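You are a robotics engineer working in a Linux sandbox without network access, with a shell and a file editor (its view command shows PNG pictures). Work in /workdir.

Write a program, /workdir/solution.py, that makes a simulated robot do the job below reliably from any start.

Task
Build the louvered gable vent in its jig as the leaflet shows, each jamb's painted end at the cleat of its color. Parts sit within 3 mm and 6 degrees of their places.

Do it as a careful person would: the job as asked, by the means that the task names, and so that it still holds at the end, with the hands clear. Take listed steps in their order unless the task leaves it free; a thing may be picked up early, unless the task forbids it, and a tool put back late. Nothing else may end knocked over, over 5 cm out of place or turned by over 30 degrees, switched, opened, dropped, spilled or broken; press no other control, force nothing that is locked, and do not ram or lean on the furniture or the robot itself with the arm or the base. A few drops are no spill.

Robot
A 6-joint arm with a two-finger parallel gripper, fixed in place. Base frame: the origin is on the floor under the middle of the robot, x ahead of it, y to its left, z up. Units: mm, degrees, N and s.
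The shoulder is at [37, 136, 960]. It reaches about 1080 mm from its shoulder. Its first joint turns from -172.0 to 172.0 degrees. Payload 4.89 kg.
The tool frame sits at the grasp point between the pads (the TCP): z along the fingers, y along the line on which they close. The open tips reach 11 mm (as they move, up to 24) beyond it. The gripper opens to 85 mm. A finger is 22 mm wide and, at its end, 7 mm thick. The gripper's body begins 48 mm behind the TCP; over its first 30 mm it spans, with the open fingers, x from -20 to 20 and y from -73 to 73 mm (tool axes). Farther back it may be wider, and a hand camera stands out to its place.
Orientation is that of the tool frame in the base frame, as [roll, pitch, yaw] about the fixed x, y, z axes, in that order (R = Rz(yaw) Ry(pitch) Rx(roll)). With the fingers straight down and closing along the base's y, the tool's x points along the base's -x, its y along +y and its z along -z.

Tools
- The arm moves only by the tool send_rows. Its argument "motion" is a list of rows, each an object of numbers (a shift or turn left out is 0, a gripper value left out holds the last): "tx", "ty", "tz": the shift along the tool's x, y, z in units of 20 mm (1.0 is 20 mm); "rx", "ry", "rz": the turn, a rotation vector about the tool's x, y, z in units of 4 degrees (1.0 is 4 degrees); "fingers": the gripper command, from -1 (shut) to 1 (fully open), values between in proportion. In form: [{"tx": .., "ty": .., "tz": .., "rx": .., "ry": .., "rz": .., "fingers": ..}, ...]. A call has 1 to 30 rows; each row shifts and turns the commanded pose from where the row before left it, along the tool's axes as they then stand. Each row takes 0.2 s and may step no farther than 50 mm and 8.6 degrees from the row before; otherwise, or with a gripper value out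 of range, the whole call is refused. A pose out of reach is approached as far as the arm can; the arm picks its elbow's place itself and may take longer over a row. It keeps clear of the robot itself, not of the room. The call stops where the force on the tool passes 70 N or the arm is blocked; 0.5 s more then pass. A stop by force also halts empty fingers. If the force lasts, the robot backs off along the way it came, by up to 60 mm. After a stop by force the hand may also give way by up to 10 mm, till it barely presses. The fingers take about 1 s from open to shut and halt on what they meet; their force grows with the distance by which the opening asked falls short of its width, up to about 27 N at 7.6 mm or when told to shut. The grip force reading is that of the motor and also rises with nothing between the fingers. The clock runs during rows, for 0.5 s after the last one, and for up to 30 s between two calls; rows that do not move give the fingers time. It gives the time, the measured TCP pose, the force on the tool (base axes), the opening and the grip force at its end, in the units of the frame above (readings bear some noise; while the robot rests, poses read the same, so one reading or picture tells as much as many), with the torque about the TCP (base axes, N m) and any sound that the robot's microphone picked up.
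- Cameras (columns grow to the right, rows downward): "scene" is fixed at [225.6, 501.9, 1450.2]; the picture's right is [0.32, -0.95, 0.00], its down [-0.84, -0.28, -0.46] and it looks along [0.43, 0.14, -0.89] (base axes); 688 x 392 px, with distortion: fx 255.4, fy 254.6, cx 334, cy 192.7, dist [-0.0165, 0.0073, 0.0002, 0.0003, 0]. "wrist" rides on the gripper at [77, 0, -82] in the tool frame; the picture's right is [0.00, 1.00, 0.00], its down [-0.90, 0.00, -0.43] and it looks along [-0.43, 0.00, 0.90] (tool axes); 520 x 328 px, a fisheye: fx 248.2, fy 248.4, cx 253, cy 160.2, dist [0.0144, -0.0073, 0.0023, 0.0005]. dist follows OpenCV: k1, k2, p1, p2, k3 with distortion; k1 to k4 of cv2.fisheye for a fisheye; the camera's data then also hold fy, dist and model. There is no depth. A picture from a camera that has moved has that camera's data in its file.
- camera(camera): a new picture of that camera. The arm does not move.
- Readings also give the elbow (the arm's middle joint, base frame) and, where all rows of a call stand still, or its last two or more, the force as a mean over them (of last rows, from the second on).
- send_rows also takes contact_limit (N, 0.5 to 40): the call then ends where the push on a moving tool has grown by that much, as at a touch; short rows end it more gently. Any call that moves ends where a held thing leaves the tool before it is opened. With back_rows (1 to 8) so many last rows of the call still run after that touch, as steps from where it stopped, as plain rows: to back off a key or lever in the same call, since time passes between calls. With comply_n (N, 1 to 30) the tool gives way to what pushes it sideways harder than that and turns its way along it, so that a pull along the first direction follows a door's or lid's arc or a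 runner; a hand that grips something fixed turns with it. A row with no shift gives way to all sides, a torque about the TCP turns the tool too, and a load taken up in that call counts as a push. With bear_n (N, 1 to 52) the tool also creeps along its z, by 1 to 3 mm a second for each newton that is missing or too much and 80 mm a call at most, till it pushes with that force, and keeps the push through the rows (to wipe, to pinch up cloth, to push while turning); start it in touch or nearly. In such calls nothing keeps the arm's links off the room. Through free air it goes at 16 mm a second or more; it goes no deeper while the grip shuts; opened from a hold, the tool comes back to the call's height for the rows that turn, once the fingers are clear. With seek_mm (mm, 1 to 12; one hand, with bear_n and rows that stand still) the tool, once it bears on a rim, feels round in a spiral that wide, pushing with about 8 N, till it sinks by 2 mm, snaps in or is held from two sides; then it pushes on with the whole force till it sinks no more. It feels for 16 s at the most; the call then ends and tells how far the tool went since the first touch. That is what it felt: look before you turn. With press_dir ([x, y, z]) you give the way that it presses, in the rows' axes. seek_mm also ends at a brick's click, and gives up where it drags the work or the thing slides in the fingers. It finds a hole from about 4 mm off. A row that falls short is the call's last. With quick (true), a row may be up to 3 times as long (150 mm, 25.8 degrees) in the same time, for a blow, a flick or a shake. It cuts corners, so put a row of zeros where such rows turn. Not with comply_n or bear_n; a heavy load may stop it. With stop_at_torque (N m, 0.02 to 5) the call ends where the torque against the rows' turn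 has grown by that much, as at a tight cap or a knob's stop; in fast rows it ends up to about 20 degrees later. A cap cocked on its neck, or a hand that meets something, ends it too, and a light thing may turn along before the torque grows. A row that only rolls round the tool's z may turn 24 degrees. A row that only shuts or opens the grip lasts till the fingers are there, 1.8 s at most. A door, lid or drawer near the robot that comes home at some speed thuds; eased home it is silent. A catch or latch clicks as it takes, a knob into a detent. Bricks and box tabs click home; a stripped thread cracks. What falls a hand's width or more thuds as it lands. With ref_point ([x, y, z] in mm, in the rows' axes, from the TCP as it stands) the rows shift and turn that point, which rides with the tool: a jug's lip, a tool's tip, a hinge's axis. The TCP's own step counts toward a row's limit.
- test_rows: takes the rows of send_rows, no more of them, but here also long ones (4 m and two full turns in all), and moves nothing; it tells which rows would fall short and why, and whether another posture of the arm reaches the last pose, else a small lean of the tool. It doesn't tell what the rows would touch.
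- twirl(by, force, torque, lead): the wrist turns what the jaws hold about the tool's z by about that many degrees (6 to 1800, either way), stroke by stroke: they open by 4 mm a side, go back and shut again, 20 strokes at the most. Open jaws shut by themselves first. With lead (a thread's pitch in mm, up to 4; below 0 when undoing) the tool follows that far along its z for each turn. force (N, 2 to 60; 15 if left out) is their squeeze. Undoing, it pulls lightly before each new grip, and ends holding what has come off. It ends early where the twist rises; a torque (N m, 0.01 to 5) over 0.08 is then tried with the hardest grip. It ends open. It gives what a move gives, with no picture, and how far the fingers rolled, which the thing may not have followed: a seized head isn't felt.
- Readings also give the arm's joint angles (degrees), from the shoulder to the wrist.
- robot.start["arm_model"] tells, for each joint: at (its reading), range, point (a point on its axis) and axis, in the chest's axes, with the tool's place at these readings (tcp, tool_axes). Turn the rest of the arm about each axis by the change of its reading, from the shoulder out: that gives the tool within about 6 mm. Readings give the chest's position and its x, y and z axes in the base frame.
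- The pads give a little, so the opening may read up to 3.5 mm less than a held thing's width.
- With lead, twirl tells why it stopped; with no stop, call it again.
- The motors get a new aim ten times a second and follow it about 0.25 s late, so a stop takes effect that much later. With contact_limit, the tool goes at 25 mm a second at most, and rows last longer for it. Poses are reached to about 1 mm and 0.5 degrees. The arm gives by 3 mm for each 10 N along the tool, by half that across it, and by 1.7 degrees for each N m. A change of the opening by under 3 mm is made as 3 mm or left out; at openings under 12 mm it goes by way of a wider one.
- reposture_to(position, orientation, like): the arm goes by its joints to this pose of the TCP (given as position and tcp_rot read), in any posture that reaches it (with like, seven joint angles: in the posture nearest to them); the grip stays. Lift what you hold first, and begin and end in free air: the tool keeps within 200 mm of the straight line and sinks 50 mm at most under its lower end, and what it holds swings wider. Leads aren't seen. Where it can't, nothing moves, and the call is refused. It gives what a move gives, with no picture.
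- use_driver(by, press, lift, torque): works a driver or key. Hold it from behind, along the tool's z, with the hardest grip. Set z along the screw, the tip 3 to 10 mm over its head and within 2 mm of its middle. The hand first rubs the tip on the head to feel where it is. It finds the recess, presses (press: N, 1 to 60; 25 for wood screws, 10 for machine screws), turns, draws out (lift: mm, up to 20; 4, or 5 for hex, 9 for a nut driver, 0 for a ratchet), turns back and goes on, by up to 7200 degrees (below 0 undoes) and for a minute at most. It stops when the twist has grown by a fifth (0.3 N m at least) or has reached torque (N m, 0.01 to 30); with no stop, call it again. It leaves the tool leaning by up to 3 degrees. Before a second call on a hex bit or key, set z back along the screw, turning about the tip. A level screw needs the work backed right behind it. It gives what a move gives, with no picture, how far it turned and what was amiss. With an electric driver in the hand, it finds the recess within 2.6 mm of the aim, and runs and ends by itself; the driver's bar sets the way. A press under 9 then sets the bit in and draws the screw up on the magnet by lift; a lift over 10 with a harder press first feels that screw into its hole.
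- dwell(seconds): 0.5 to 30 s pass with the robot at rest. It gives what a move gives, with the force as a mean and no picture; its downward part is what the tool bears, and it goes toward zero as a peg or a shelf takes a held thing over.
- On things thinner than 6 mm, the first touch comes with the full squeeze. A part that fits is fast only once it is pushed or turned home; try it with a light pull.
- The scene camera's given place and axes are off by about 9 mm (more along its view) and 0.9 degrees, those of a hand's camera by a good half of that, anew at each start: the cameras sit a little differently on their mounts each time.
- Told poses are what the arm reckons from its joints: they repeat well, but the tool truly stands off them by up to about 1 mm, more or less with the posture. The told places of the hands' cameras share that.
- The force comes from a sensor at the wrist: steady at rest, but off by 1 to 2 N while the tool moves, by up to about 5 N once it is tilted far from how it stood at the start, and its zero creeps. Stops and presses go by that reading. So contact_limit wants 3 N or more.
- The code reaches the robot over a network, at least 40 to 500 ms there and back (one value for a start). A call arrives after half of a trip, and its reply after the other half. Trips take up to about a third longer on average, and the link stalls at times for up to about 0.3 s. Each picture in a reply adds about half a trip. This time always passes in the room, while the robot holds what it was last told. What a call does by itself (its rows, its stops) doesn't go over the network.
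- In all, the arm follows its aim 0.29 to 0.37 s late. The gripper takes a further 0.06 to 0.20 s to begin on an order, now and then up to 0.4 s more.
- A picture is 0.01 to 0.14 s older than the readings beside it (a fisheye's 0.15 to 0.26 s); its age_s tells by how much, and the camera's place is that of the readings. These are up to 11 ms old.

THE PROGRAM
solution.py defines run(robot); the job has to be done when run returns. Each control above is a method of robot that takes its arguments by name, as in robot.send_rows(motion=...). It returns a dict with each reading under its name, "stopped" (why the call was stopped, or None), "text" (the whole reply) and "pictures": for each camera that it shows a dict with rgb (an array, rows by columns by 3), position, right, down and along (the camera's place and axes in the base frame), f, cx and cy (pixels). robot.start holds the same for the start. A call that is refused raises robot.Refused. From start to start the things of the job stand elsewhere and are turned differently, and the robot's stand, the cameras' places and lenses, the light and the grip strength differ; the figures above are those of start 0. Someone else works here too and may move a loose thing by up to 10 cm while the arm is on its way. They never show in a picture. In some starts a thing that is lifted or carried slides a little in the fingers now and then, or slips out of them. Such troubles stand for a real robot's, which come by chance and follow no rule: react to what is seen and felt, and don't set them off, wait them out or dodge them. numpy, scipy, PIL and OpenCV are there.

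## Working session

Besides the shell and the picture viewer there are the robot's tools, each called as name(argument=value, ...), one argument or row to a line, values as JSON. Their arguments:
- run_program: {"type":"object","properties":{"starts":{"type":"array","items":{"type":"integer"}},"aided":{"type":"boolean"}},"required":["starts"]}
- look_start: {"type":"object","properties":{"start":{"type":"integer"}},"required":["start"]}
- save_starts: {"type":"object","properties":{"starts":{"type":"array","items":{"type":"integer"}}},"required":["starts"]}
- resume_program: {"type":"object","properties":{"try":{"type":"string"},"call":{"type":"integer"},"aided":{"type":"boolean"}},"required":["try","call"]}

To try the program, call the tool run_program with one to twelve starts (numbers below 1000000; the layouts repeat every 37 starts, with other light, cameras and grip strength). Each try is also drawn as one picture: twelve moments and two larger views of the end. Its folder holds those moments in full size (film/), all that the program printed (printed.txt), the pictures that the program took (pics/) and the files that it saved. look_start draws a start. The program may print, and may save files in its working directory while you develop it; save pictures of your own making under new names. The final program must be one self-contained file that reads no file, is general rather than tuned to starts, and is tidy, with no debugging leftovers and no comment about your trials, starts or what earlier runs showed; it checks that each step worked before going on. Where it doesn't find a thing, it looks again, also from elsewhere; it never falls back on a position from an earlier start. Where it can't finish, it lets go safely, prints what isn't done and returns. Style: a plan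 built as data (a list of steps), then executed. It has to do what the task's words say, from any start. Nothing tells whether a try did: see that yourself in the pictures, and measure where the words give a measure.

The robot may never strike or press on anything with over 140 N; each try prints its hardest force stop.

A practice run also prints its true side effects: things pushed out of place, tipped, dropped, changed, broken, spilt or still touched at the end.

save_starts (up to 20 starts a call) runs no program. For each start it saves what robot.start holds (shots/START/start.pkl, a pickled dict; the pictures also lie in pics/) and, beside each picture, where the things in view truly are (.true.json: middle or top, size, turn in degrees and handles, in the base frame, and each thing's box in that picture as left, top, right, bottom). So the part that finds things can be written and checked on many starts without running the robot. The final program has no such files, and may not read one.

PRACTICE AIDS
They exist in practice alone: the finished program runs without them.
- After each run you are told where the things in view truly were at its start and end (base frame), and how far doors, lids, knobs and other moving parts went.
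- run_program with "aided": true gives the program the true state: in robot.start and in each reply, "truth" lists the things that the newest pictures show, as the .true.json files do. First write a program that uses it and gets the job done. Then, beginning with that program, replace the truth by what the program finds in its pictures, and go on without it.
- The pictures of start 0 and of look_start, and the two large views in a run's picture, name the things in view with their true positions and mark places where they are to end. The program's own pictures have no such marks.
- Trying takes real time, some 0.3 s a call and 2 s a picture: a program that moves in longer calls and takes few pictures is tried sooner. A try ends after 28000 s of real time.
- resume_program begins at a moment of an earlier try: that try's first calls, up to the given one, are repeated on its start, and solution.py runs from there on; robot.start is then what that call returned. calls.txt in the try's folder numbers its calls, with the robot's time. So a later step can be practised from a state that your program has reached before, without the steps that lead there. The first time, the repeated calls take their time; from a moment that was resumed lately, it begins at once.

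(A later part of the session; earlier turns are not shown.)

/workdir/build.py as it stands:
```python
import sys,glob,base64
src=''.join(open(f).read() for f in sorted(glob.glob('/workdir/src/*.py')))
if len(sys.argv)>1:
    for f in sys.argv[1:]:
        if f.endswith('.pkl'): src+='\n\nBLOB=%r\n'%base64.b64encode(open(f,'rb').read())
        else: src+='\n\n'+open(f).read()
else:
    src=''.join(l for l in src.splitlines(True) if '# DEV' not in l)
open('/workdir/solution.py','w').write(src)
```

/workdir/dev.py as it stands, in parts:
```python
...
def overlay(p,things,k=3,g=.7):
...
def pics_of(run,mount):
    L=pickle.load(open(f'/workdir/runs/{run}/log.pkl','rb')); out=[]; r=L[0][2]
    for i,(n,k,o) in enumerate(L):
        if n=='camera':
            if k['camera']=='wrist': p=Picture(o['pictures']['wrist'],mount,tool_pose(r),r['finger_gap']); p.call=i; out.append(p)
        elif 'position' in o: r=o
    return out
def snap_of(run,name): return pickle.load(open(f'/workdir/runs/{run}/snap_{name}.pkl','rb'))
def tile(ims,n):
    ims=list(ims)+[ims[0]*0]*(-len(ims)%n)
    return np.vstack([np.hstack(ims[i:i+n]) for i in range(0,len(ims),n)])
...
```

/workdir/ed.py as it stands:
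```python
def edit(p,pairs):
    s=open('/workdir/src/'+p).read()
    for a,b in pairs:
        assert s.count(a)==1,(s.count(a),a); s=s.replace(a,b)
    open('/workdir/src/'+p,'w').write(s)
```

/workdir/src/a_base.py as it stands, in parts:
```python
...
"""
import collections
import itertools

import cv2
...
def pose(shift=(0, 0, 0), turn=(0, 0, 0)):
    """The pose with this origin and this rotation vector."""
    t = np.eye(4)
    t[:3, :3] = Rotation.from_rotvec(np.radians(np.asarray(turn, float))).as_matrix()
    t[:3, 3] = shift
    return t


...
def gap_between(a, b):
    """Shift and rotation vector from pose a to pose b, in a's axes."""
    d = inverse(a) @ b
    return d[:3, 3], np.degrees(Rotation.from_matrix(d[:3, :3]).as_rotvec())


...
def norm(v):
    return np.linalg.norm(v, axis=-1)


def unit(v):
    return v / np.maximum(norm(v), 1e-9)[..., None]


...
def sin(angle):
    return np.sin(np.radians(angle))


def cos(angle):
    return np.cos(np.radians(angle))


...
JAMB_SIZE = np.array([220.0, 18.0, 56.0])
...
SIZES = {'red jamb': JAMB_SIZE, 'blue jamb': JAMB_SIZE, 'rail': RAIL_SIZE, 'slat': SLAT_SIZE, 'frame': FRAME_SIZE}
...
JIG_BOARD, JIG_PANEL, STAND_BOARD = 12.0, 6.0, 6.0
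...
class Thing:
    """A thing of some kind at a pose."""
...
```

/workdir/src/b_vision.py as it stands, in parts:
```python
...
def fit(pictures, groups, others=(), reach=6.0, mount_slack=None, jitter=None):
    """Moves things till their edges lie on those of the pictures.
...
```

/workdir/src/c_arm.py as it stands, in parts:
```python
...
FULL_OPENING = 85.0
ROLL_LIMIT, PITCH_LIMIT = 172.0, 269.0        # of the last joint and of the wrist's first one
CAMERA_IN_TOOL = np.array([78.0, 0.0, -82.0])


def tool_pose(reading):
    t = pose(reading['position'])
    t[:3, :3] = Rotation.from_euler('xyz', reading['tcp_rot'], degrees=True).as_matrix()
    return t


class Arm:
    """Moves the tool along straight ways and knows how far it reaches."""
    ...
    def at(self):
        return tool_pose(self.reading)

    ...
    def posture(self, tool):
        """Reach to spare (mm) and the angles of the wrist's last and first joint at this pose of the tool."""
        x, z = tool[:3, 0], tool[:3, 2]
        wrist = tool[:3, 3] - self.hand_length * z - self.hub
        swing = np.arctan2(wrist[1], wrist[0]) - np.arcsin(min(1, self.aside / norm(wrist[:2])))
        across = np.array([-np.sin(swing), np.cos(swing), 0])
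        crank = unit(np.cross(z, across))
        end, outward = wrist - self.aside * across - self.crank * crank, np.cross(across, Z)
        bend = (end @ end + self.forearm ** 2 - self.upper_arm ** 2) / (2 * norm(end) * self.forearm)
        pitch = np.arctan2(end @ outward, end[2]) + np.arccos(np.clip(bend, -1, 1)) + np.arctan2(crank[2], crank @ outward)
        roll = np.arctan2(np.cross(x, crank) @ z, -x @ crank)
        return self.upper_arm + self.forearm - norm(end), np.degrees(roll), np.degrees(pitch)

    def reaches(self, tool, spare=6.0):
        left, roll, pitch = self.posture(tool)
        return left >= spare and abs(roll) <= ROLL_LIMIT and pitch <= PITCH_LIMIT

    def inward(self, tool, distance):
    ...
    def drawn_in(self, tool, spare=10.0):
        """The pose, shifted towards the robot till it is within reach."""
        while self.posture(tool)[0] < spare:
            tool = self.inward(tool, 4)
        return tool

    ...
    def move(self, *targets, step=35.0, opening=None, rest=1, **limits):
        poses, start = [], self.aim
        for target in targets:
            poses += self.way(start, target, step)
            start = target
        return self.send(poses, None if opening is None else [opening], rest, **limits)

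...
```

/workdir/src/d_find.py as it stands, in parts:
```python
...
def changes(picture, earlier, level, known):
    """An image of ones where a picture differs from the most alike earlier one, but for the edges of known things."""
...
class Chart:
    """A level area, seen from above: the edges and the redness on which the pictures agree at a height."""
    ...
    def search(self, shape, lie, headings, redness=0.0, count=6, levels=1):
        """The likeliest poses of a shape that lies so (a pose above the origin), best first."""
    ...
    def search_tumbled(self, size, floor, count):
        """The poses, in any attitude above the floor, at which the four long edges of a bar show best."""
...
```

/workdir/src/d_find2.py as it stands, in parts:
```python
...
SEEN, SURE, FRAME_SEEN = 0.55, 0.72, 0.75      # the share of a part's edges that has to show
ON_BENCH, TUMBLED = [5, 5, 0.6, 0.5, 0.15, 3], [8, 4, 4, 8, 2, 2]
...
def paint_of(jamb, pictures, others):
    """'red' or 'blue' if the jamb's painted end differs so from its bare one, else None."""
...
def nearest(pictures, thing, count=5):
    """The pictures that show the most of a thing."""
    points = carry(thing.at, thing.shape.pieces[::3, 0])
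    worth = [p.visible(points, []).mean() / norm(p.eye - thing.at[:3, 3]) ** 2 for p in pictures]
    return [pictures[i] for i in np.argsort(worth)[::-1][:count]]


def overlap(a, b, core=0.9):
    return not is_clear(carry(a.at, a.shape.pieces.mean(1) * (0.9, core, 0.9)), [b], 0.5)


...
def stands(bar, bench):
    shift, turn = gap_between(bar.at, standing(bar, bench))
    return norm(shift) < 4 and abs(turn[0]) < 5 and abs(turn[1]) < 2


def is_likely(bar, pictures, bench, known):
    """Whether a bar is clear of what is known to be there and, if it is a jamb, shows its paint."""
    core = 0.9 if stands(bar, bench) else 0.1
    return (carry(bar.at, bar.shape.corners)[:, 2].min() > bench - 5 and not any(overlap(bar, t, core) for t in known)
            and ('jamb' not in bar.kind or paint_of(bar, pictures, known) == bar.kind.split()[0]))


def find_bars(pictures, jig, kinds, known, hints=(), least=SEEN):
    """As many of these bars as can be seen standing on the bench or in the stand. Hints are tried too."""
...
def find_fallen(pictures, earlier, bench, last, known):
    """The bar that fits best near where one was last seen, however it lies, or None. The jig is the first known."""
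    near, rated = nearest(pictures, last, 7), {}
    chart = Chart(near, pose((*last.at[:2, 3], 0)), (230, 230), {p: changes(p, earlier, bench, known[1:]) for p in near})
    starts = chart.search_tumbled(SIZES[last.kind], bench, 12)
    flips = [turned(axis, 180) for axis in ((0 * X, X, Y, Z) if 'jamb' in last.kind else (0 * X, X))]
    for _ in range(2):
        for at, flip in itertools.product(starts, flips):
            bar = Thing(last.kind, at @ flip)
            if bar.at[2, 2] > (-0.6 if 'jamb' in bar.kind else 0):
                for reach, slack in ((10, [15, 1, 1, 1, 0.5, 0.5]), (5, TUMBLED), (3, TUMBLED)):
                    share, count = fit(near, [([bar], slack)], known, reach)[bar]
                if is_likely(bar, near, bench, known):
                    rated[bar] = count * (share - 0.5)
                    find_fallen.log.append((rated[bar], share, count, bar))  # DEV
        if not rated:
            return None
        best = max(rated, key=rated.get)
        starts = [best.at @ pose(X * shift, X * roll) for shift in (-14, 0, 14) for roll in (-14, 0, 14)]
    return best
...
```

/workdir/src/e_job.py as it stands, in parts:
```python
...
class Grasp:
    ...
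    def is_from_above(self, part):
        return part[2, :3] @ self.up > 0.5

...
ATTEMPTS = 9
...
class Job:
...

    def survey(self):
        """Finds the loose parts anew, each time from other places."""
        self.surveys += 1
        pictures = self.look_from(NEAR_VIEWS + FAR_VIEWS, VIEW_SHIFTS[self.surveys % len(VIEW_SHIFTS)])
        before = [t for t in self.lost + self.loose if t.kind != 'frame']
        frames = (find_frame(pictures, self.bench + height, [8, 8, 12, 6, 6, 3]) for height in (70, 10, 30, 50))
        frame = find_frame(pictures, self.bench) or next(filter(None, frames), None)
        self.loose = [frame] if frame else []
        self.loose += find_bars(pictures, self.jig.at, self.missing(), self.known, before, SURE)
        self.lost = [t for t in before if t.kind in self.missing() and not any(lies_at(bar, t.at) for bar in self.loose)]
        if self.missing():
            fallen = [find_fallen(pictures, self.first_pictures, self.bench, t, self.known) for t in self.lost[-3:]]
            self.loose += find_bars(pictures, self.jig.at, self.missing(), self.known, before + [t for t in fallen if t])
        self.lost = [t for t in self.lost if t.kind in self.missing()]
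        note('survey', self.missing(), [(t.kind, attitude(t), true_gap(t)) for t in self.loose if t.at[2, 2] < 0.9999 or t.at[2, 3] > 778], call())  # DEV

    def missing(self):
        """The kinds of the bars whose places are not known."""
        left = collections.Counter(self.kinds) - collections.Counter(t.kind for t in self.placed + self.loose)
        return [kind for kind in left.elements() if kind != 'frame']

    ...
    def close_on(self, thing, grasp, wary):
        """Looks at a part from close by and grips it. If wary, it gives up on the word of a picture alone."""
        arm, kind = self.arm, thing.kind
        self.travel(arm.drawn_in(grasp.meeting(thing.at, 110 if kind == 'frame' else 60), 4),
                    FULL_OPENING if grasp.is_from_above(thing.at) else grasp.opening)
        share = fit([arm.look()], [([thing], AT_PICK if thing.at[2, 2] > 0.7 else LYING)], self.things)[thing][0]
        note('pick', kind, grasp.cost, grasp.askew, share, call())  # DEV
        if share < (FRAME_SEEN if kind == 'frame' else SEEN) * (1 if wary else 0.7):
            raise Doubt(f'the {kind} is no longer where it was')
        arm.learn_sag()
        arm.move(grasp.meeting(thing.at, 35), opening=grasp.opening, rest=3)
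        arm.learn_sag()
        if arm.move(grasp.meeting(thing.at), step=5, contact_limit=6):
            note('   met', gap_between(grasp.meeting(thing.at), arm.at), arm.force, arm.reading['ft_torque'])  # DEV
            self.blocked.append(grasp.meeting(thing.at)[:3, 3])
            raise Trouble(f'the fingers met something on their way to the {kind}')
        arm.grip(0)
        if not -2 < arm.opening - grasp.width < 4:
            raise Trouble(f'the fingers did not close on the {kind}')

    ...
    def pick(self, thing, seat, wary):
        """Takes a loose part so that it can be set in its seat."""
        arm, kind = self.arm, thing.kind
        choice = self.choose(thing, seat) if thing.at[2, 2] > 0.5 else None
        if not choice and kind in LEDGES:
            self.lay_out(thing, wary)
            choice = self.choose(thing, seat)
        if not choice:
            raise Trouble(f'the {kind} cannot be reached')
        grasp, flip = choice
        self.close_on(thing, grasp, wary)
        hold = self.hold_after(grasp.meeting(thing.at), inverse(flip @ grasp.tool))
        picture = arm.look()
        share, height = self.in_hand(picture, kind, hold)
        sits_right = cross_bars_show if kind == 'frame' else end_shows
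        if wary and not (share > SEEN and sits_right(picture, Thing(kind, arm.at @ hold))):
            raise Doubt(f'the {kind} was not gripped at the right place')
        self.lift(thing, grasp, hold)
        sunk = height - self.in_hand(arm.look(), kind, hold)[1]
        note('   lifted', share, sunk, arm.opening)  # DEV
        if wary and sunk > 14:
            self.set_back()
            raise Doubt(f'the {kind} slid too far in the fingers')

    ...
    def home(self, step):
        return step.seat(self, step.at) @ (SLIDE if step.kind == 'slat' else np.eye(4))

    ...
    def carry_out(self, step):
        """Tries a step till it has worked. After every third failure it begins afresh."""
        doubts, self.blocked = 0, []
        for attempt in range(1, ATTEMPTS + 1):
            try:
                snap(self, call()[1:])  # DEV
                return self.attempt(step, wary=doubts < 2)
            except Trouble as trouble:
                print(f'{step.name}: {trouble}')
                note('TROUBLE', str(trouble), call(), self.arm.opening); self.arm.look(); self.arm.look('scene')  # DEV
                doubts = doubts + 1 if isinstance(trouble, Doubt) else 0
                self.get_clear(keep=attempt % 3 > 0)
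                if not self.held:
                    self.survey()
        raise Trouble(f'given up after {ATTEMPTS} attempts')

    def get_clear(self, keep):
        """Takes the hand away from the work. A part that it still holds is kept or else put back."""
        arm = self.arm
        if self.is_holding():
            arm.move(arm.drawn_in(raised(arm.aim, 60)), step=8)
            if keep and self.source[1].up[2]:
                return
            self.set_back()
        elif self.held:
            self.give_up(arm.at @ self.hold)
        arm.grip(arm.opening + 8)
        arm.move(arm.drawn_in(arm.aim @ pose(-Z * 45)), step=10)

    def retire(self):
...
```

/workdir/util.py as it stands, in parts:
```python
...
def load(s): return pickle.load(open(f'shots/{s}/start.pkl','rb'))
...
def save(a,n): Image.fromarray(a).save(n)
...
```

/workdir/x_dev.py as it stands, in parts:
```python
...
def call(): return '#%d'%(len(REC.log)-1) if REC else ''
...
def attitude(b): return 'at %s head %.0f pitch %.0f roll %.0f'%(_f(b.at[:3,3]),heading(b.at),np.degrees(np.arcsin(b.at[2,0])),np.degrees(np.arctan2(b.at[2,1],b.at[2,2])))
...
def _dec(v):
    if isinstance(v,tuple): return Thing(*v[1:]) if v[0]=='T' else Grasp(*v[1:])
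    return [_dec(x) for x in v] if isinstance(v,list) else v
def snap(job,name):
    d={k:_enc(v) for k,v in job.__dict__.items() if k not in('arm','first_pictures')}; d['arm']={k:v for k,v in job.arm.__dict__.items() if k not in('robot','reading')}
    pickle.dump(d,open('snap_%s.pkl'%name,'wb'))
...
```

View /workdir/runs/027_start1/film.png

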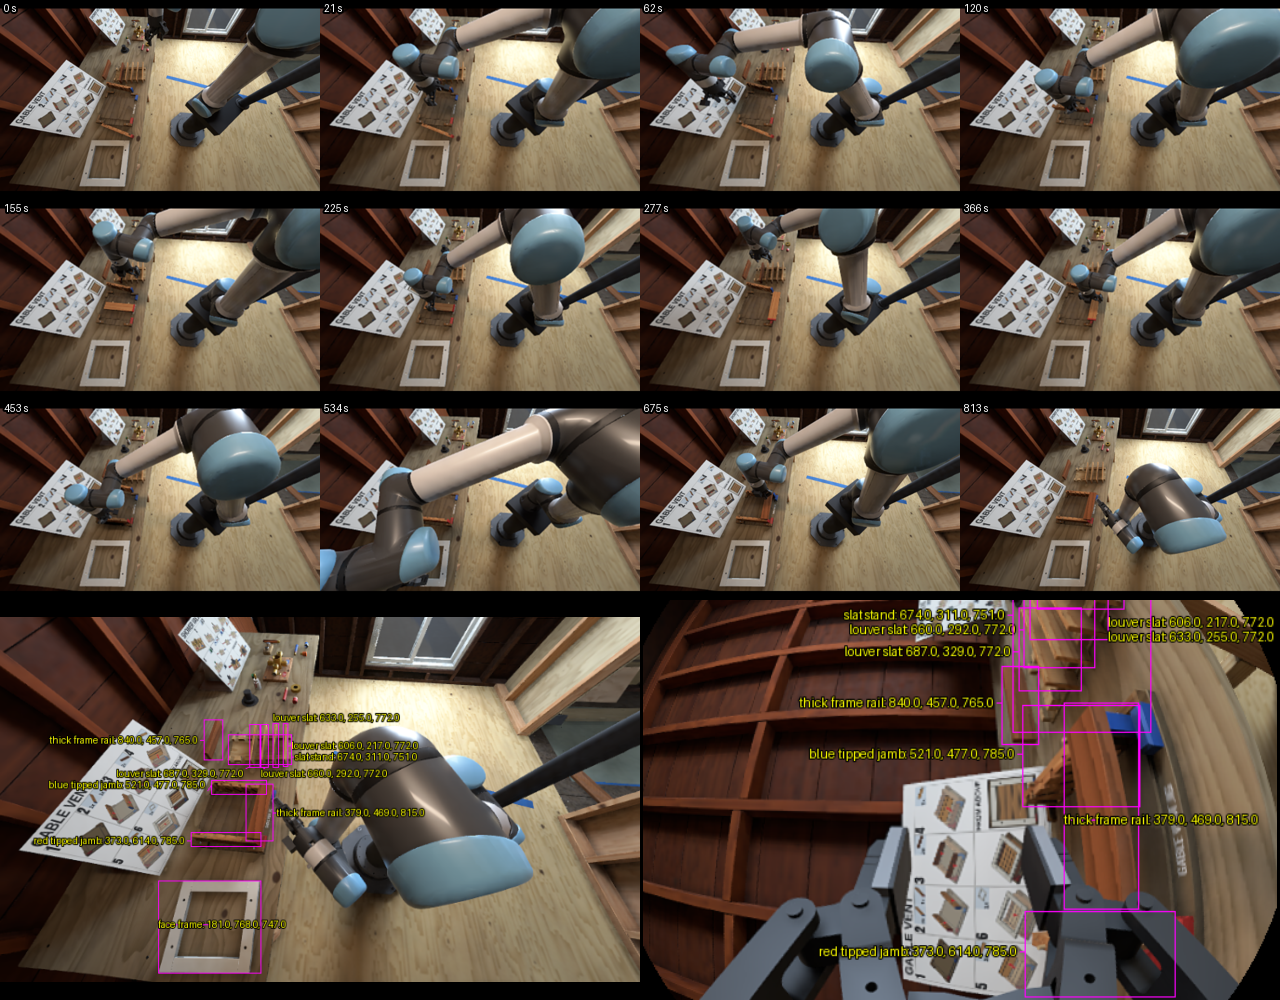

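```bash
cd /workdir && cat calls.py; python calls.py 027_start1 276 286 | cut -c1-420; python calls.py 027_start4 76 84 | cut -c1-420
```

```text
from dev import *
run=sys.argv[1]; a,b=map(int,sys.argv[2:4])
L=pickle.load(open(f'runs/{run}/log.pkl','rb'))
for i in range(a,min(b+1,len(L))):
    n,k,o=L[i]
    if 'position' in o: print(i,n,len(k.get('motion',[])),{x:v for x,v in k.items() if x!='motion'},o['time'],o['position'],o['tcp_rot'],o['force'],o['finger_gap'],(o['stopped'] or '')[:45])
    else: print(i,n,k)
276 send_rows 14 {'contact_limit': 4} 797.4 [377.2, 470.3, 829.5] [180.0, -0.2, -42.9] [0.4, -0.1, 0.3] 50.2 
277 send_rows 2 {} 798.9 [377.2, 470.3, 829.5] [180.0, -0.2, -42.9] [0.7, 0.0, 0.4] 61.6 
278 send_rows 7 {} 801.2 [376.4, 470.7, 900.2] [180.0, -0.2, -42.9] [0.3, 0.0, -0.9] 61.6 
279 camera {'camera': 'wrist'}
280 send_rows 23 {} 806.2 [303.6, 423.8, 931.9] [-93.3, -2.7, -87.4] [-3.3, -4.1, 4.7] 30.8 
281 camera {'camera': 'wrist'}
282 camera {'camera': 'scene'}
283 send_rows 2 {} 808.8 [303.7, 423.9, 931.7] [-93.3, -2.8, -87.5] [-3.3, -4.1, 4.4] 38.8 
284 send_rows 6 {} 810.2 [291.2, 423.5, 932.6] [-93.3, -2.8, -87.4] [-2.1, -4.6, 4.2] 38.8 
285 send_rows 2 {} 811.8 [291.2, 423.5, 932.5] [-93.3, -2.8, -87.4] [-1.9, -4.7, 4.4] 46.7 
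286 send_rows 6 {} 813.0 [291.2, 423.5, 932.5] [-93.3, -2.8, -87.4] [-2.0, -4.8, 4.3] 46.7 
76 send_rows 2 {} 233.9 [409.6, 441.2, 789.0] [-179.9, 0.0, -39.1] [0.8, 0.1, 1.5] 68.4 
77 send_rows 7 {} 236.1 [409.6, 441.0, 859.0] [-179.8, 0.0, -39.1] [-0.4, 0.3, -0.4] 68.4 
78 camera {'camera': 'wrist'}
79 send_rows 30 {} 243.3 [333.1, 387.9, 871.3] [108.7, -6.8, 159.9] [0.0, 0.3, 1.5] 42.4 
80 send_rows 6 {} 244.6 [333.6, 387.8, 838.7] [108.7, -6.9, 159.9] [0.1, 0.5, 2.2] 42.4 
81 camera {'camera': 'wrist'}
82 camera {'camera': 'scene'}
83 send_rows 2 {} 246.2 [333.6, 387.8, 838.7] [108.7, -6.9, 159.9] [0.5, 0.4, 1.8] 50.4 
84 send_rows 6 {} 247.1 [332.1, 384.3, 840.2] [108.7, -6.8, 159.9] [0.2, 0.9, 1.8] 50.4 
```

```bash
cd /workdir && cat dev.py plan2.py t2.py | head -120; cat > t3.py <<'E'
from dev import *
for run,cs in (('027_start1',(77,78,79,124,126,280,284)),('027_start4',(79,80,84)),('027_start2',(104,107))):
    L=pickle.load(open(f'runs/{run}/log.pkl','rb'))
    class R: start=L[0][2]
    arm=Arm(R)
    print(run,arm.hub,arm.upper_arm,arm.forearm,arm.aside,arm.crank)
    for c in cs:
        o=L[c][2]
        if 'position' not in o: o=L[c-1][2]
        tool=tool_pose(o); self=arm
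        x, z = tool[:3, 0], tool[:3, 2]
        wrist = tool[:3, 3] - self.hand_length * z - self.hub
        swing = np.arctan2(wrist[1], wrist[0]) - np.arcsin(min(1, self.aside / norm(wrist[:2])))
        across = np.array([-np.sin(swing), np.cos(swing), 0])
        crank = unit(np.cross(z, across))
        end, outward = wrist - self.aside * across - self.crank * crank, np.cross(across, Z)
        print(c,'wrist',norm(wrist[:2]).round(),wrist[2].round(),'end',(end@outward).round(),end[2].round(),o['joint angles'],np.round(arm.posture(tool)))
E
OMP_NUM_THREADS=1 python t3.py
```

```text
import glob, pickle, json, time, sys
exec(''.join(open(f).read() for f in sorted(glob.glob('/workdir/src/*.py'))))
exec(open('/workdir/x_dev.py').read())
from PIL import Image
def save(a,n): Image.fromarray(a).save(n)
def overlay(p,things,k=3,g=.7):
    im=cv2.resize((255*(p.data['rgb']/255.)**g).astype(np.uint8),None,fx=k,fy=k,interpolation=cv2.INTER_CUBIC)
    for t in things:
        e=Edges(p,t,things,3)
        if not e.count: continue
        off,st=e.match(.8)
        for i,o,s,w in zip(e.index,off,st,e.weight):
            a,b=t.shape.pieces[i]; uv=(p.pixels(carry(t.at,[a*.7+b*.3,a*.3+b*.7]))+.5)*k-.5
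            cv2.line(im,*[tuple((u*16).astype(int)) for u in uv],(0,255,0) if abs(o)<.9 and s>.02 else (255,0,255),1,cv2.LINE_AA,4)
    return im
def pics_of(run,mount):
    L=pickle.load(open(f'/workdir/runs/{run}/log.pkl','rb')); out=[]; r=L[0][2]
    for i,(n,k,o) in enumerate(L):
        if n=='camera':
            if k['camera']=='wrist': p=Picture(o['pictures']['wrist'],mount,tool_pose(r),r['finger_gap']); p.call=i; out.append(p)
        elif 'position' in o: r=o
    return out
def snap_of(run,name): return pickle.load(open(f'/workdir/runs/{run}/snap_{name}.pkl','rb'))
def tile(ims,n):
    ims=list(ims)+[ims[0]*0]*(-len(ims)%n)
    return np.vstack([np.hstack(ims[i:i+n]) for i in range(0,len(ims),n)])
JIGS=json.load(open('/workdir/jigs.json'))
def survey_of(run):
    L=pickle.load(open(f'/workdir/runs/{run}/log.pkl','rb')); s=int(run.split('start')[1])%37
    truth=[t for t in map(from_truth,json.load(open(f'/workdir/shots/{s}/pics/000_scene.true.json'))['things']) if t]
    return pics_of(run,np.eye(4)),Picture(L[0][2]['pictures']['scene'],np.eye(4)),pose((*JIGS[str(s)][:2],752),Z*JIGS[str(s)][2]),truth
from dev import *
leaf=pickle.load(open('leaf.pkl','rb'))
class R: pass
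def job_of(s):
    r=R(); r.start=pickle.load(open(f'shots/{s}/start.pkl','rb')); job=Job(r,[p.kind for p in PLAN])
    job.jig=Thing('jig',pose((*JIGS[str(s)][:2],752),Z*JIGS[str(s)][2])); job.leaflet=Thing('leaflet',leaf[s])
    job.loose=[t for t in map(from_truth,json.load(open(f'shots/{s}/pics/000_scene.true.json'))['things']) if t]
    return job
if __name__=='__main__':
  for s in (map(int,sys.argv[1:]) if sys.argv[1:] else range(37)):
    job=job_of(s); arm=job.arm; line=[]
    for st in PLAN:
        t=min((t for t in job.loose if t.kind==st.kind),key=lambda t:norm(t.at[:3,3]-arm.hub)); seat=st.seat(job,st.at)
        try:
            g,f=job.choose(t,seat); tilt=np.degrees(np.arcsin(g.tool[0,2]))
            if g.cost>14: line.append('%s c%d tilt%d al%d %s'%(st.kind,g.cost,tilt,g.tool[0,3],g.askew[[0,2]].astype(int)))
            spot=carry(seat,Z*25) if st.kind!='slat' else carry(job.slot(st.at),(0,27,45))
            pat=pose(spot+Z*24,Z*(heading(seat@f@g.tool@turned(Z,90))+90))@DOWN
            if not arm.reaches(pat) or not job.has_room(raised(pat,15),0,t): line.append('PAT '+st.name)
        except Trouble: line.append(st.kind+' NONE spare %d'%arm.posture(t.at@DOWN)[0])
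        job.loose.remove(t); t.at=seat if st.kind!='slat' else job.slot(st.at)@turned(X,-35)@pose(-Z*33); job.placed.append(t)
    if line: print(s,'; '.join(line),flush=True)
from plan2 import *
# offline: can a bar on its ledge be taken from the side in every layout?
for s in range(int(sys.argv[1]),37,2):
    job=job_of(s); line=[]
    for st in PLAN[:8]:
        t=job.next_part(st.kind); seat=st.seat(job,st.at)
        if st in (PLAN[0],PLAN[1],PLAN[3],PLAN[7]):
            ledge=job.jig.at@pose(LEDGES[t.kind]+Z*SIZES[t.kind][1]/2)
            t.at=ledge@turned(X,90); c=job.choose(t,seat)
            line.append('NONE' if not c else 'c%d t%d %s r%d'%(c[0].cost,np.degrees(np.arcsin(abs(c[0].tool[0,2]))),c[0].askew[[0,2]].astype(int),job.arm.posture(c[0].meeting(t.at))[1]))
        job.loose.remove(t); t.at=job.home(st); job.placed.append(t)
    if 1: print(s,line,flush=True)
027_start1 [ 60.    0.  959.9] 425.01296917373685 392.0111856580338 134.01358 99.97080999999999
77 wrist 308.0 -80.0 end 240.0 -172.0 [62.5, 62.7, 0.0, 137.8, 268.4, 119.0, 95.6] [521.  96. 268.]
78 wrist 328.0 -87.0 end 262.0 -179.0 [61.8, 62.7, 0.0, 134.5, 265.3, 118.3, 95.3] [500.  95. 265.]
79 wrist 353.0 -98.0 end 290.0 -191.0 [60.2, 63.4, 0.0, 129.9, 261.4, 116.8, 95.2] [470.  95. 261.]
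124 wrist 313.0 -79.0 end 244.0 -171.0 [63.3, 62.3, 0.0, 137.4, 267.3, 120.3, 96.4] [519.  96. 267.]
126 wrist 355.0 -99.0 end 292.0 -191.0 [60.5, 63.3, 0.0, 129.6, 261.0, 117.6, 95.2] [468.  95. 261.]
280 wrist 414.0 -14.0 end 376.0 -113.0 [70.8, 49.6, 0.0, 122.8, 253.4, 158.1, -84.4] [425. -84. 253.]
284 wrist 413.0 -13.0 end 374.0 -112.0 [72.5, 49.4, 0.0, 123.0, 252.7, 159.8, -83.7] [426. -84. 253.]
027_start4 [ 59.9   0.2 960. ] 424.9778219681883 392.03030481361816 133.95853 99.96172
79 wrist 264.0 -12.0 end 169.0 -92.0 [9.4, 51.7, 0.0, 153.2, 258.6, 32.5, 65.5] [625.  65. 259.]
80 wrist 265.0 -44.0 end 169.0 -125.0 [9.4, 59.9, 0.0, 150.5, 264.2, 32.5, 65.5] [607.  65. 264.]
84 wrist 261.0 -43.0 end 164.0 -122.0 [8.5, 60.0, 0.0, 151.4, 264.3, 31.9, 64.5] [612.  64. 264.]
027_start2 [ 60.1   0.  960. ] 425.04401409013343 392.0381209327165 133.98135 100.08831000000002
104 wrist 314.0 -76.0 end 243.0 -168.0 [7.9, 61.6, 0.0, 137.8, 265.2, 55.8, -104.0] [ 522. -104.  265.]
107 wrist 370.0 -99.0 end 307.0 -192.0 [13.6, 62.8, 0.0, 127.7, 258.2, 61.0, -101.2] [ 456. -101.  258.]
```

```bash
cd /workdir && ls runs/027_start3/ && cat > t3.py <<'E'
from dev import *
run='027_start3'
d=snap_of(run,'149'); mount=d['arm']['mount']
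P=pics_of(run,mount); first=[p for p in P if p.call<=26]; now=[p for p in P if 123<p.call<=149]
jig=_dec(d['jig']); placed=_dec(d['placed']); loose=_dec(d['loose']); lost=_dec(d['lost'])
print([ (t.kind,attitude(t)) for t in lost],len(first),len(now))
known=[jig]+placed+loose
b=Thing('blue jamb',jig.at@pose((101,0,28),Z*90)); near=nearest(now,b)
for reach in (6,3): print(fit(near,[([b],ON_BENCH)],known,reach)[b])
print(gap_between(jig.at,b.at),stands(b,740),[overlap(b,t) for t in known],paint_of(b,near,known))
f=find_fallen(now,first,740,lost[0],known); print(f and attitude(f))
for r in sorted(find_fallen.log,key=lambda r:-r[0])[:5]: print(r[:3],attitude(r[3]))
E
OMP_NUM_THREADS=1 python t3.py
```

```text
calls.txt
film
film.png
log.pkl
notes.txt
pics
printed.txt
snap_149.pkl
snap_177.pkl
snap_25.pkl
snap_62.pkl
snap_96.pkl
solution.pyTraceback (most recent call last):
  File "/workdir/t3.py", line 5, in <module>
    jig=_dec(d['jig']); placed=_dec(d['placed']); loose=_dec(d['loose']); lost=_dec(d['lost'])
        ^^^^
NameError: name '_dec' is not defined
```

```bash
cd /workdir && echo "dec=_dec" >> dev.py && sed -i 's/_dec/dec/g' t3.py && OMP_NUM_THREADS=1 python t3.py
```

```text
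[('blue jamb', 'at (512.9 474.9 833.1) head 46 pitch -0 roll -0')] 12 12
(np.float64(0.7631501170353646), np.float64(266.44323786554213))
(np.float64(0.7537200996479171), np.float64(272.73445829389885))
(array([100.04,  -0.52,  27.93]), array([ 0.41,  0.51, 89.91])) False [True, False, False, False, False, False, False, False, False] blue
at (506.1 472.9 804.2) head 48 pitch 12 roll -0
(np.float64(-29.135086847374176), np.float64(0.39933466001050516), np.float64(289.42520683300364)) at (506.1 472.9 804.2) head 48 pitch 12 roll -0
(np.float64(-29.244768298148692), np.float64(0.402945725391886), np.float64(301.32385632918584)) at (514.2 479.8 805.6) head 48 pitch 12 roll -3
(np.float64(-31.992656584708346), np.float64(0.3895143053758979), np.float64(289.56379098266757)) at (506.2 472.9 804.4) head 48 pitch 12 roll -0
(np.float64(-33.898614237627555), np.float64(0.38932067412506216), np.float64(306.27774401093944)) at (506.0 472.7 803.8) head 48 pitch 12 roll -16
(np.float64(-78.07886139351511), np.float64(0.3138092789252782), np.float64(419.3488319011376)) at (508.7 471.5 804.0) head 48 pitch 13 roll 12
```

```bash
cd /workdir && cat >> t3.py <<'E'
last=lost[0]; near=nearest(now,last,7)
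masks={p: changes(p, first, 740, known[1:]) for p in near}
chart = Chart(near, pose((*last.at[:2, 3], 0)), (230, 230), masks)
for at in chart.search_tumbled(JAMB_SIZE,740,12): print(attitude(Thing('rail',at)))
print('true',attitude(b), is_likely(b,near,740,known))
ims=[overlay(p,[b],k=1) for p in near[:6]]+[(p.data['rgb']*(.3+.7*masks[p][...,None])).astype(np.uint8) for p in near[:3]]
save(tile(ims,3),'v.png')
E
sed -i '/^f=find_fallen/d;/^for r in sorted/d' t3.py; OMP_NUM_THREADS=1 python t3.py
```

```text
[('blue jamb', 'at (512.9 474.9 833.1) head 46 pitch -0 roll -0')] 12 12
(np.float64(0.7631501170353646), np.float64(266.44323786554213))
(np.float64(0.7537200996479171), np.float64(272.73445829389885))
(array([100.04,  -0.52,  27.93]), array([ 0.41,  0.51, 89.91])) False [True, False, False, False, False, False, False, False, False] blue
at (517.0 484.9 810.0) head 46 pitch 0 roll 0
at (516.6 485.0 815.0) head 48 pitch 12 roll 0
at (530.9 499.3 810.0) head 46 pitch -3 roll 0
at (530.0 499.9 815.0) head 48 pitch 9 roll 0
at (503.2 470.1 805.0) head 48 pitch 18 roll 0
at (517.3 484.7 810.0) head 44 pitch -15 roll 0
at (522.7 479.3 780.0) head 46 pitch -3 roll 170
at (530.0 499.9 820.0) head 48 pitch 3 roll 0
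at (530.9 499.3 810.0) head 46 pitch -12 roll 0
at (532.8 469.6 800.0) head 46 pitch 0 roll 90
at (516.6 485.0 810.0) head 48 pitch 21 roll 0
at (503.1 470.5 805.0) head 46 pitch 9 roll 0
true at (512.0 475.0 780.7) head 46 pitch -0 roll 1 True
```

View /workdir/v.png

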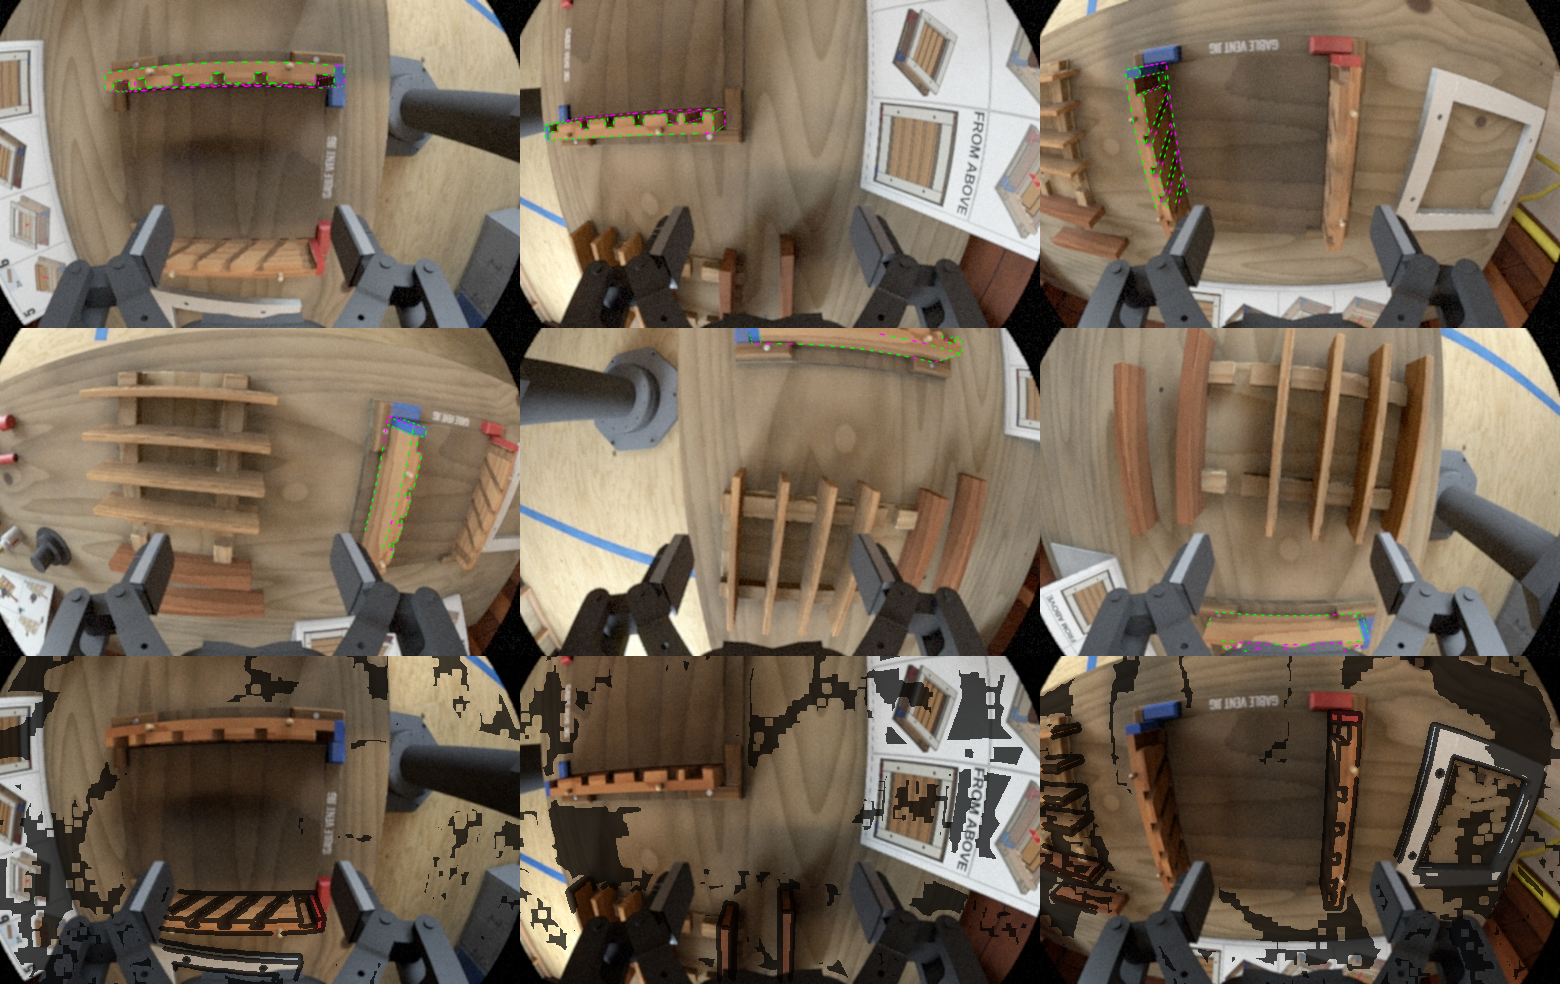

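```bash
cd /workdir && cat > t4.py <<'E'
from ed import edit
edit('c_arm.py',[
("""ROLL_LIMIT, PITCH_LIMIT = 172.0, 269.0        # of the last joint and of the wrist's first one
""","""ROLL_LIMIT, PITCH_LIMIT = 172.0, 269.0        # of the last joint and of the wrist's first one
FOLD_LIMIT, COLUMN_ROOM = 48.0, 215.0         # keep the hand off the forearm and the wrist off the column
"""),
('''"""Reach to spare (mm) and the angles of the wrist's last and first joint at this pose of the tool."""''',
 '''"""Reach to spare (mm), the last joint's angle and whether the arm is cramped at this pose of the tool."""'''),
("""        return self.upper_arm + self.forearm - norm(end), np.degrees(roll), np.degrees(pitch)
""","""        cramped = np.degrees(pitch) > PITCH_LIMIT or z @ across < -sin(FOLD_LIMIT) or end @ outward < COLUMN_ROOM
        return self.upper_arm + self.forearm - norm(end), np.degrees(roll), cramped
"""),
("""        left, roll, pitch = self.posture(tool)
        return left >= spare and abs(roll) <= ROLL_LIMIT and pitch <= PITCH_LIMIT
""","""        left, roll, cramped = self.posture(tool)
        return left >= spare and abs(roll) <= ROLL_LIMIT and not cramped
""")])
edit('d_find2.py',[
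("""    starts = chart.search_tumbled(SIZES[last.kind], bench, 12)
""","""    starts = chart.search_tumbled(SIZES[last.kind], bench, 12)
    for foot in JIG_BOARD + np.array([JIG_PANEL / 2, JAMB_SIZE[2]]):
        upright = pose(Z * (bench + foot + SIZES[last.kind][2] / 2))
        starts += [at for _, at in chart.search(last.shape, upright, range(0, 360, 2), 0.12, count=1)]
""")])
edit('e_job.py',[
("""    def survey(self):
        \"\"\"Finds the loose parts anew, each time from other places.\"\"\"""","""    def survey(self, *hints):
        \"\"\"Finds the loose parts anew, each time from other places. Hints tell where a bar may have fallen.\"\"\""""),
("""            self.loose += find_bars(pictures, self.jig.at, self.missing(), self.known, before + [t for t in fallen if t])
""","""            hints = [*before, *filter(None, fallen), *hints]
            self.loose += find_bars(pictures, self.jig.at, self.missing(), self.known, hints)
"""),
("""        if not -2 < arm.opening - grasp.width < 4:""","""        if not -2 < arm.opening - grasp.width < 4 + 0.2 * abs(grasp.askew[0]):"""),
("""        if wary and not (share > SEEN and sits_right(picture, Thing(kind, arm.at @ hold))):""",
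 """        if wary and grasp.is_from_above(thing.at) and not (share > SEEN and sits_right(picture, Thing(kind, arm.at @ hold))):"""),
("""        for attempt in range(1, ATTEMPTS + 1):
            try:
                snap(self, call()[1:])  # DEV
""","""        for attempt in range(ATTEMPTS):
            try:
                if attempt:
                    self.get_clear(keep=attempt % 3 > 0)
                if attempt and not self.held:
                    self.survey(Thing(step.kind, self.home(step)))
                snap(self, call()[1:])  # DEV
"""),
("""                self.get_clear(keep=attempt % 3 > 0)
                if not self.held:
                    self.survey()
        raise""","""        raise"""),
("""        arm.move(arm.drawn_in(arm.aim @ pose(-Z * 45)), step=10)
""","""        with contextlib.suppress(Trouble):
            arm.move(arm.drawn_in(arm.aim @ pose(-Z * 45)), step=10)
""")])
edit('a_base.py',[("import collections\n","import collections\nimport contextlib\n")])
E
python t4.py; (OMP_NUM_THREADS=1 python t2.py 0 > o0.txt &  OMP_NUM_THREADS=1 python t2.py 1 > o1.txt; wait); sort -n o0.txt o1.txt
```

```text
0 ['c78 t10 [-20   0] r81', 'c73 t0 [-20   0] r-99', 'c33 t40 [-4  0] r81', 'c33 t40 [-4  0] r80']
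1 ['c95 t14 [-20   0] r95', 'c95 t14 [-20   0] r95', 'c37 t45 [-4  0] r77', 'c37 t45 [-4  0] r77']
2 ['c78 t10 [-20   0] r76', 'c73 t0 [-20   0] r-103', 'c25 t45 [0 0] r90', 'c25 t45 [0 0] r90']
3 ['c89 t14 [-20   0] r95', 'c89 t14 [-20   0] r95', 'c69 t29 [-16   0] r-84', 'c69 t29 [-16   0] r-84']
4 ['c88 t40 [-12   9] r27', 'c88 t40 [-12  -9] r-77', 'c25 t45 [0 0] r90', 'c25 t45 [0 0] r90']
5 ['c100 t40 [-16   9] r32', 'c88 t40 [-12  -9] r-76', 'c33 t40 [-4  0] r78', 'c33 t40 [-4  0] r77']
6 ['c88 t40 [-12   9] r18', 'c88 t40 [-12  -9] r-78', 'c25 t45 [0 0] r90', 'c25 t45 [0 0] r90']
7 ['c61 t0 [-16   0] r92', 'c61 t0 [-16   0] r92', 'c37 t14 [0 0] r90', 'c37 t14 [0 0] r90']
8 ['c95 t14 [-20   0] r93', 'c94 t40 [-12  -9] r-75', 'c33 t40 [-4  0] r80', 'c33 t40 [-4  0] r80']
9 ['c88 t40 [-12   9] r0', 'c88 t40 [-12   9] r0', 'c25 t45 [0 0] r-90', 'c25 t45 [0 0] r-90']
10 ['c61 t0 [-16   0] r86', 'c61 t0 [-16   0] r-95', 'c21 t29 [0 0] r-90', 'c21 t29 [0 0] r-90']
11 ['c89 t14 [-20   0] r95', 'c88 t29 [-16  -5] r-79', 'c37 t45 [-4  0] r81', 'c37 t45 [-4  0] r81']
12 ['c82 t19 [-20   0] r-86', 'c82 t19 [-20   0] r-86', 'c49 t45 [-8  0] r77', 'c49 t45 [-8  0] r77']
13 ['c150 t45 [-24   5] r-1', 'c100 t40 [-16  -9] r-73', 'c37 t45 [-4  0] r31', 'c37 t45 [-4  0] r29']
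14 ['c138 t45 [-16   9] r-9', 'c100 t40 [-16  -9] r-73', 'c37 t45 [-4  0] r31', 'c37 t45 [-4  0] r29']
15 ['c61 t0 [-16   0] r85', 'c61 t0 [-16   0] r-97', 'c21 t40 [0 0] r-90', 'c21 t40 [0 0] r-90']
16 ['c61 t0 [-16   0] r91', 'c61 t0 [-16   0] r91', 'c30 t19 [-4  0] r-88', 'c31 t14 [0 0] r90']
17 ['c98 t45 [-16   9] r-25', 'c98 t45 [-16   9] r-25', 'c21 t40 [0 0] r-90', 'c21 t40 [0 0] r-90']
18 ['c78 t10 [-20   0] r80', 'c73 t0 [-20   0] r-100', 'c33 t40 [-4  0] r-89', 'c33 t40 [-4  0] r-89']
19 ['c95 t14 [-20   0] r93', 'c94 t40 [-12  -9] r-74', 'c37 t45 [-4  0] r72', 'c37 t45 [-4  0] r71']
20 ['c73 t0 [-20   0] r88', 'c73 t0 [-20   0] r-94', 'c33 t29 [-4  0] r-88', 'c33 t29 [-4  0] r-88']
21 ['c82 t19 [-20   0] r76', 'c82 t19 [-20   0] r76', 'c33 t40 [-4  0] r81', 'c33 t40 [-4  0] r81']
22 ['c85 t0 [-24   0] r90', 'c85 t0 [-24   0] r90', 'c49 t45 [-8  0] r75', 'c49 t45 [-8  0] r75']
23 ['c95 t14 [-20   0] r97', 'c95 t14 [-20   0] r97', 'c73 t14 [-12   0] r95', 'c73 t14 [-12   0] r95']
24 ['c89 t14 [-20   0] r91', 'c89 t14 [-20   0] r91', 'c33 t40 [-4  0] r81', 'c33 t40 [-4  0] r81']
25 ['c73 t0 [-20   0] r84', 'c73 t0 [-20   0] r-99', 'c33 t40 [-4  0] r-89', 'c33 t40 [-4  0] r80']
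26 ['c88 t40 [-12   9] r34', 'c88 t40 [-12  -9] r-76', 'c33 t40 [-4  0] r78', 'c33 t40 [-4  0] r78']
27 ['c73 t0 [-20   0] r88', 'c73 t0 [-20   0] r88', 'c37 t45 [-4  0] r81', 'c37 t45 [-4  0] r81']
28 ['c79 t0 [-20   0] r89', 'c79 t0 [-20   0] r89', 'c37 t45 [-4  0] r81', 'c37 t45 [-4  0] r81']
29 ['c88 t40 [-12   9] r15', 'c88 t40 [-12   9] r15', 'c25 t45 [0 0] r90', 'c25 t45 [0 0] r-90']
30 ['c73 t0 [-20   0] r92', 'c73 t0 [-20   0] r92', 'c42 t19 [-8  0] r-87', 'c43 t14 [-4  0] r91']
31 ['c61 t0 [-16   0] r87', 'c61 t0 [-16   0] r-95', 'c25 t45 [0 0] r90', 'c25 t45 [0 0] r90']
32 ['c67 t0 [-16   0] r90', 'c67 t0 [-16   0] r90', 'c33 t29 [-4  0] r-88', 'c33 t29 [-4  0] r-88']
33 ['c61 t0 [-16   0] r84', 'c61 t0 [-16   0] r-98', 'NONE', 'c21 t29 [0 0] r-90']
34 ['c146 t14 [-28   9] r94', 'c146 t14 [-28   9] r94', 'c79 t14 [-16   0] r98', 'c79 t14 [-16   0] r98']
35 ['c61 t0 [-16   0] r85', 'c61 t0 [-16   0] r-97', 'c21 t40 [0 0] r-90', 'c21 t40 [0 0] r-90']
36 ['c98 t45 [-16   9] r0', 'c98 t45 [-16   9] r0', 'c37 t45 [-4  0] r23', 'c37 t45 [-4  0] r21']
```

```bash
cd /workdir && cat > t4.py <<'E'
from ed import edit
edit('c_arm.py',[
("""ROLL_LIMIT, PITCH_LIMIT = 172.0, 269.0        # of the last joint and of the wrist's first one
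FOLD_LIMIT, COLUMN_ROOM = 48.0, 215.0         # keep the hand off the forearm and the wrist off the column
""","""PITCH_LIMIT, FOLD_LIMITS, ROLL_LIMIT = 269.0, (22.0, 140.0), 172.0     # of the wrist's three joints
COLUMN_ROOM = 215.0            # how near the wrist may come to the robot's column
"""),
("""        cramped = np.degrees(pitch) > PITCH_LIMIT or z @ across < -sin(FOLD_LIMIT) or end @ outward < COLUMN_ROOM
""","""        folded = not cos(FOLD_LIMITS[0]) > z @ across > cos(FOLD_LIMITS[1])
        cramped = folded or np.degrees(pitch) > PITCH_LIMIT or end @ outward < COLUMN_ROOM
""")])
E
python t4.py; (OMP_NUM_THREADS=1 python t2.py 0 > o0.txt &  OMP_NUM_THREADS=1 python t2.py 1 > o1.txt; wait); sort -n o0.txt o1.txt | grep "NONE\|c1[0-9][0-9]"; python build.py x_dev.py x_drop.py
```

```text
4 ['c101 t14 [-24   0] r89', 'c88 t40 [-12  -9] r-77', 'c45 t40 [-8  0] r-88', 'c45 t40 [-8  0] r-88']
5 ['c101 t14 [-24   0] r90', 'c88 t40 [-12  -9] r-76', 'c51 t40 [-8  0] r-88', 'c51 t40 [-8  0] r-88']
6 ['c107 t14 [-24   0] r88', 'c88 t40 [-12  -9] r-78', 'c55 t45 [-8  0] r-89', 'c57 t40 [-12   0] r-88']
9 ['c121 t40 [-32   0] r14', 'c98 t45 [-16  -9] r-78', 'c61 t45 [-12   0] r-88', 'c61 t45 [-12   0] r-88']
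13 ['c156 t45 [-28   5] r6', 'c88 t40 [-12  -9] r-74', 'c81 t29 [-20   0] r-87', 'c81 t29 [-20   0] r-87']
14 ['c156 t45 [-28   5] r6', 'c88 t40 [-12  -9] r-74', 'c81 t29 [-20   0] r-87', 'c81 t29 [-20   0] r-87']
17 ['c110 t45 [-24   5] r-15', 'c110 t45 [-24  -5] r-80', 'c81 t40 [-20   0] r-87', 'c81 t40 [-20   0] r-87']
29 ['c119 t14 [-28   0] r88', 'c97 t29 [-24   0] r-93', 'c57 t40 [-12   0] r-88', 'c57 t40 [-12   0] r-88']
33 ['c61 t0 [-16   0] r84', 'c61 t0 [-16   0] r-98', 'NONE', 'c21 t29 [0 0] r-90']
34 ['c146 t14 [-28   9] r94', 'c146 t14 [-28   9] r94', 'c79 t14 [-16   0] r98', 'c79 t14 [-16   0] r98']
36 ['c121 t40 [-32   0] r27', 'c100 t40 [-16  -9] r-76', 'c60 t40 [-8 -5] r-80', 'c60 t40 [-8 -5] r-80']
```

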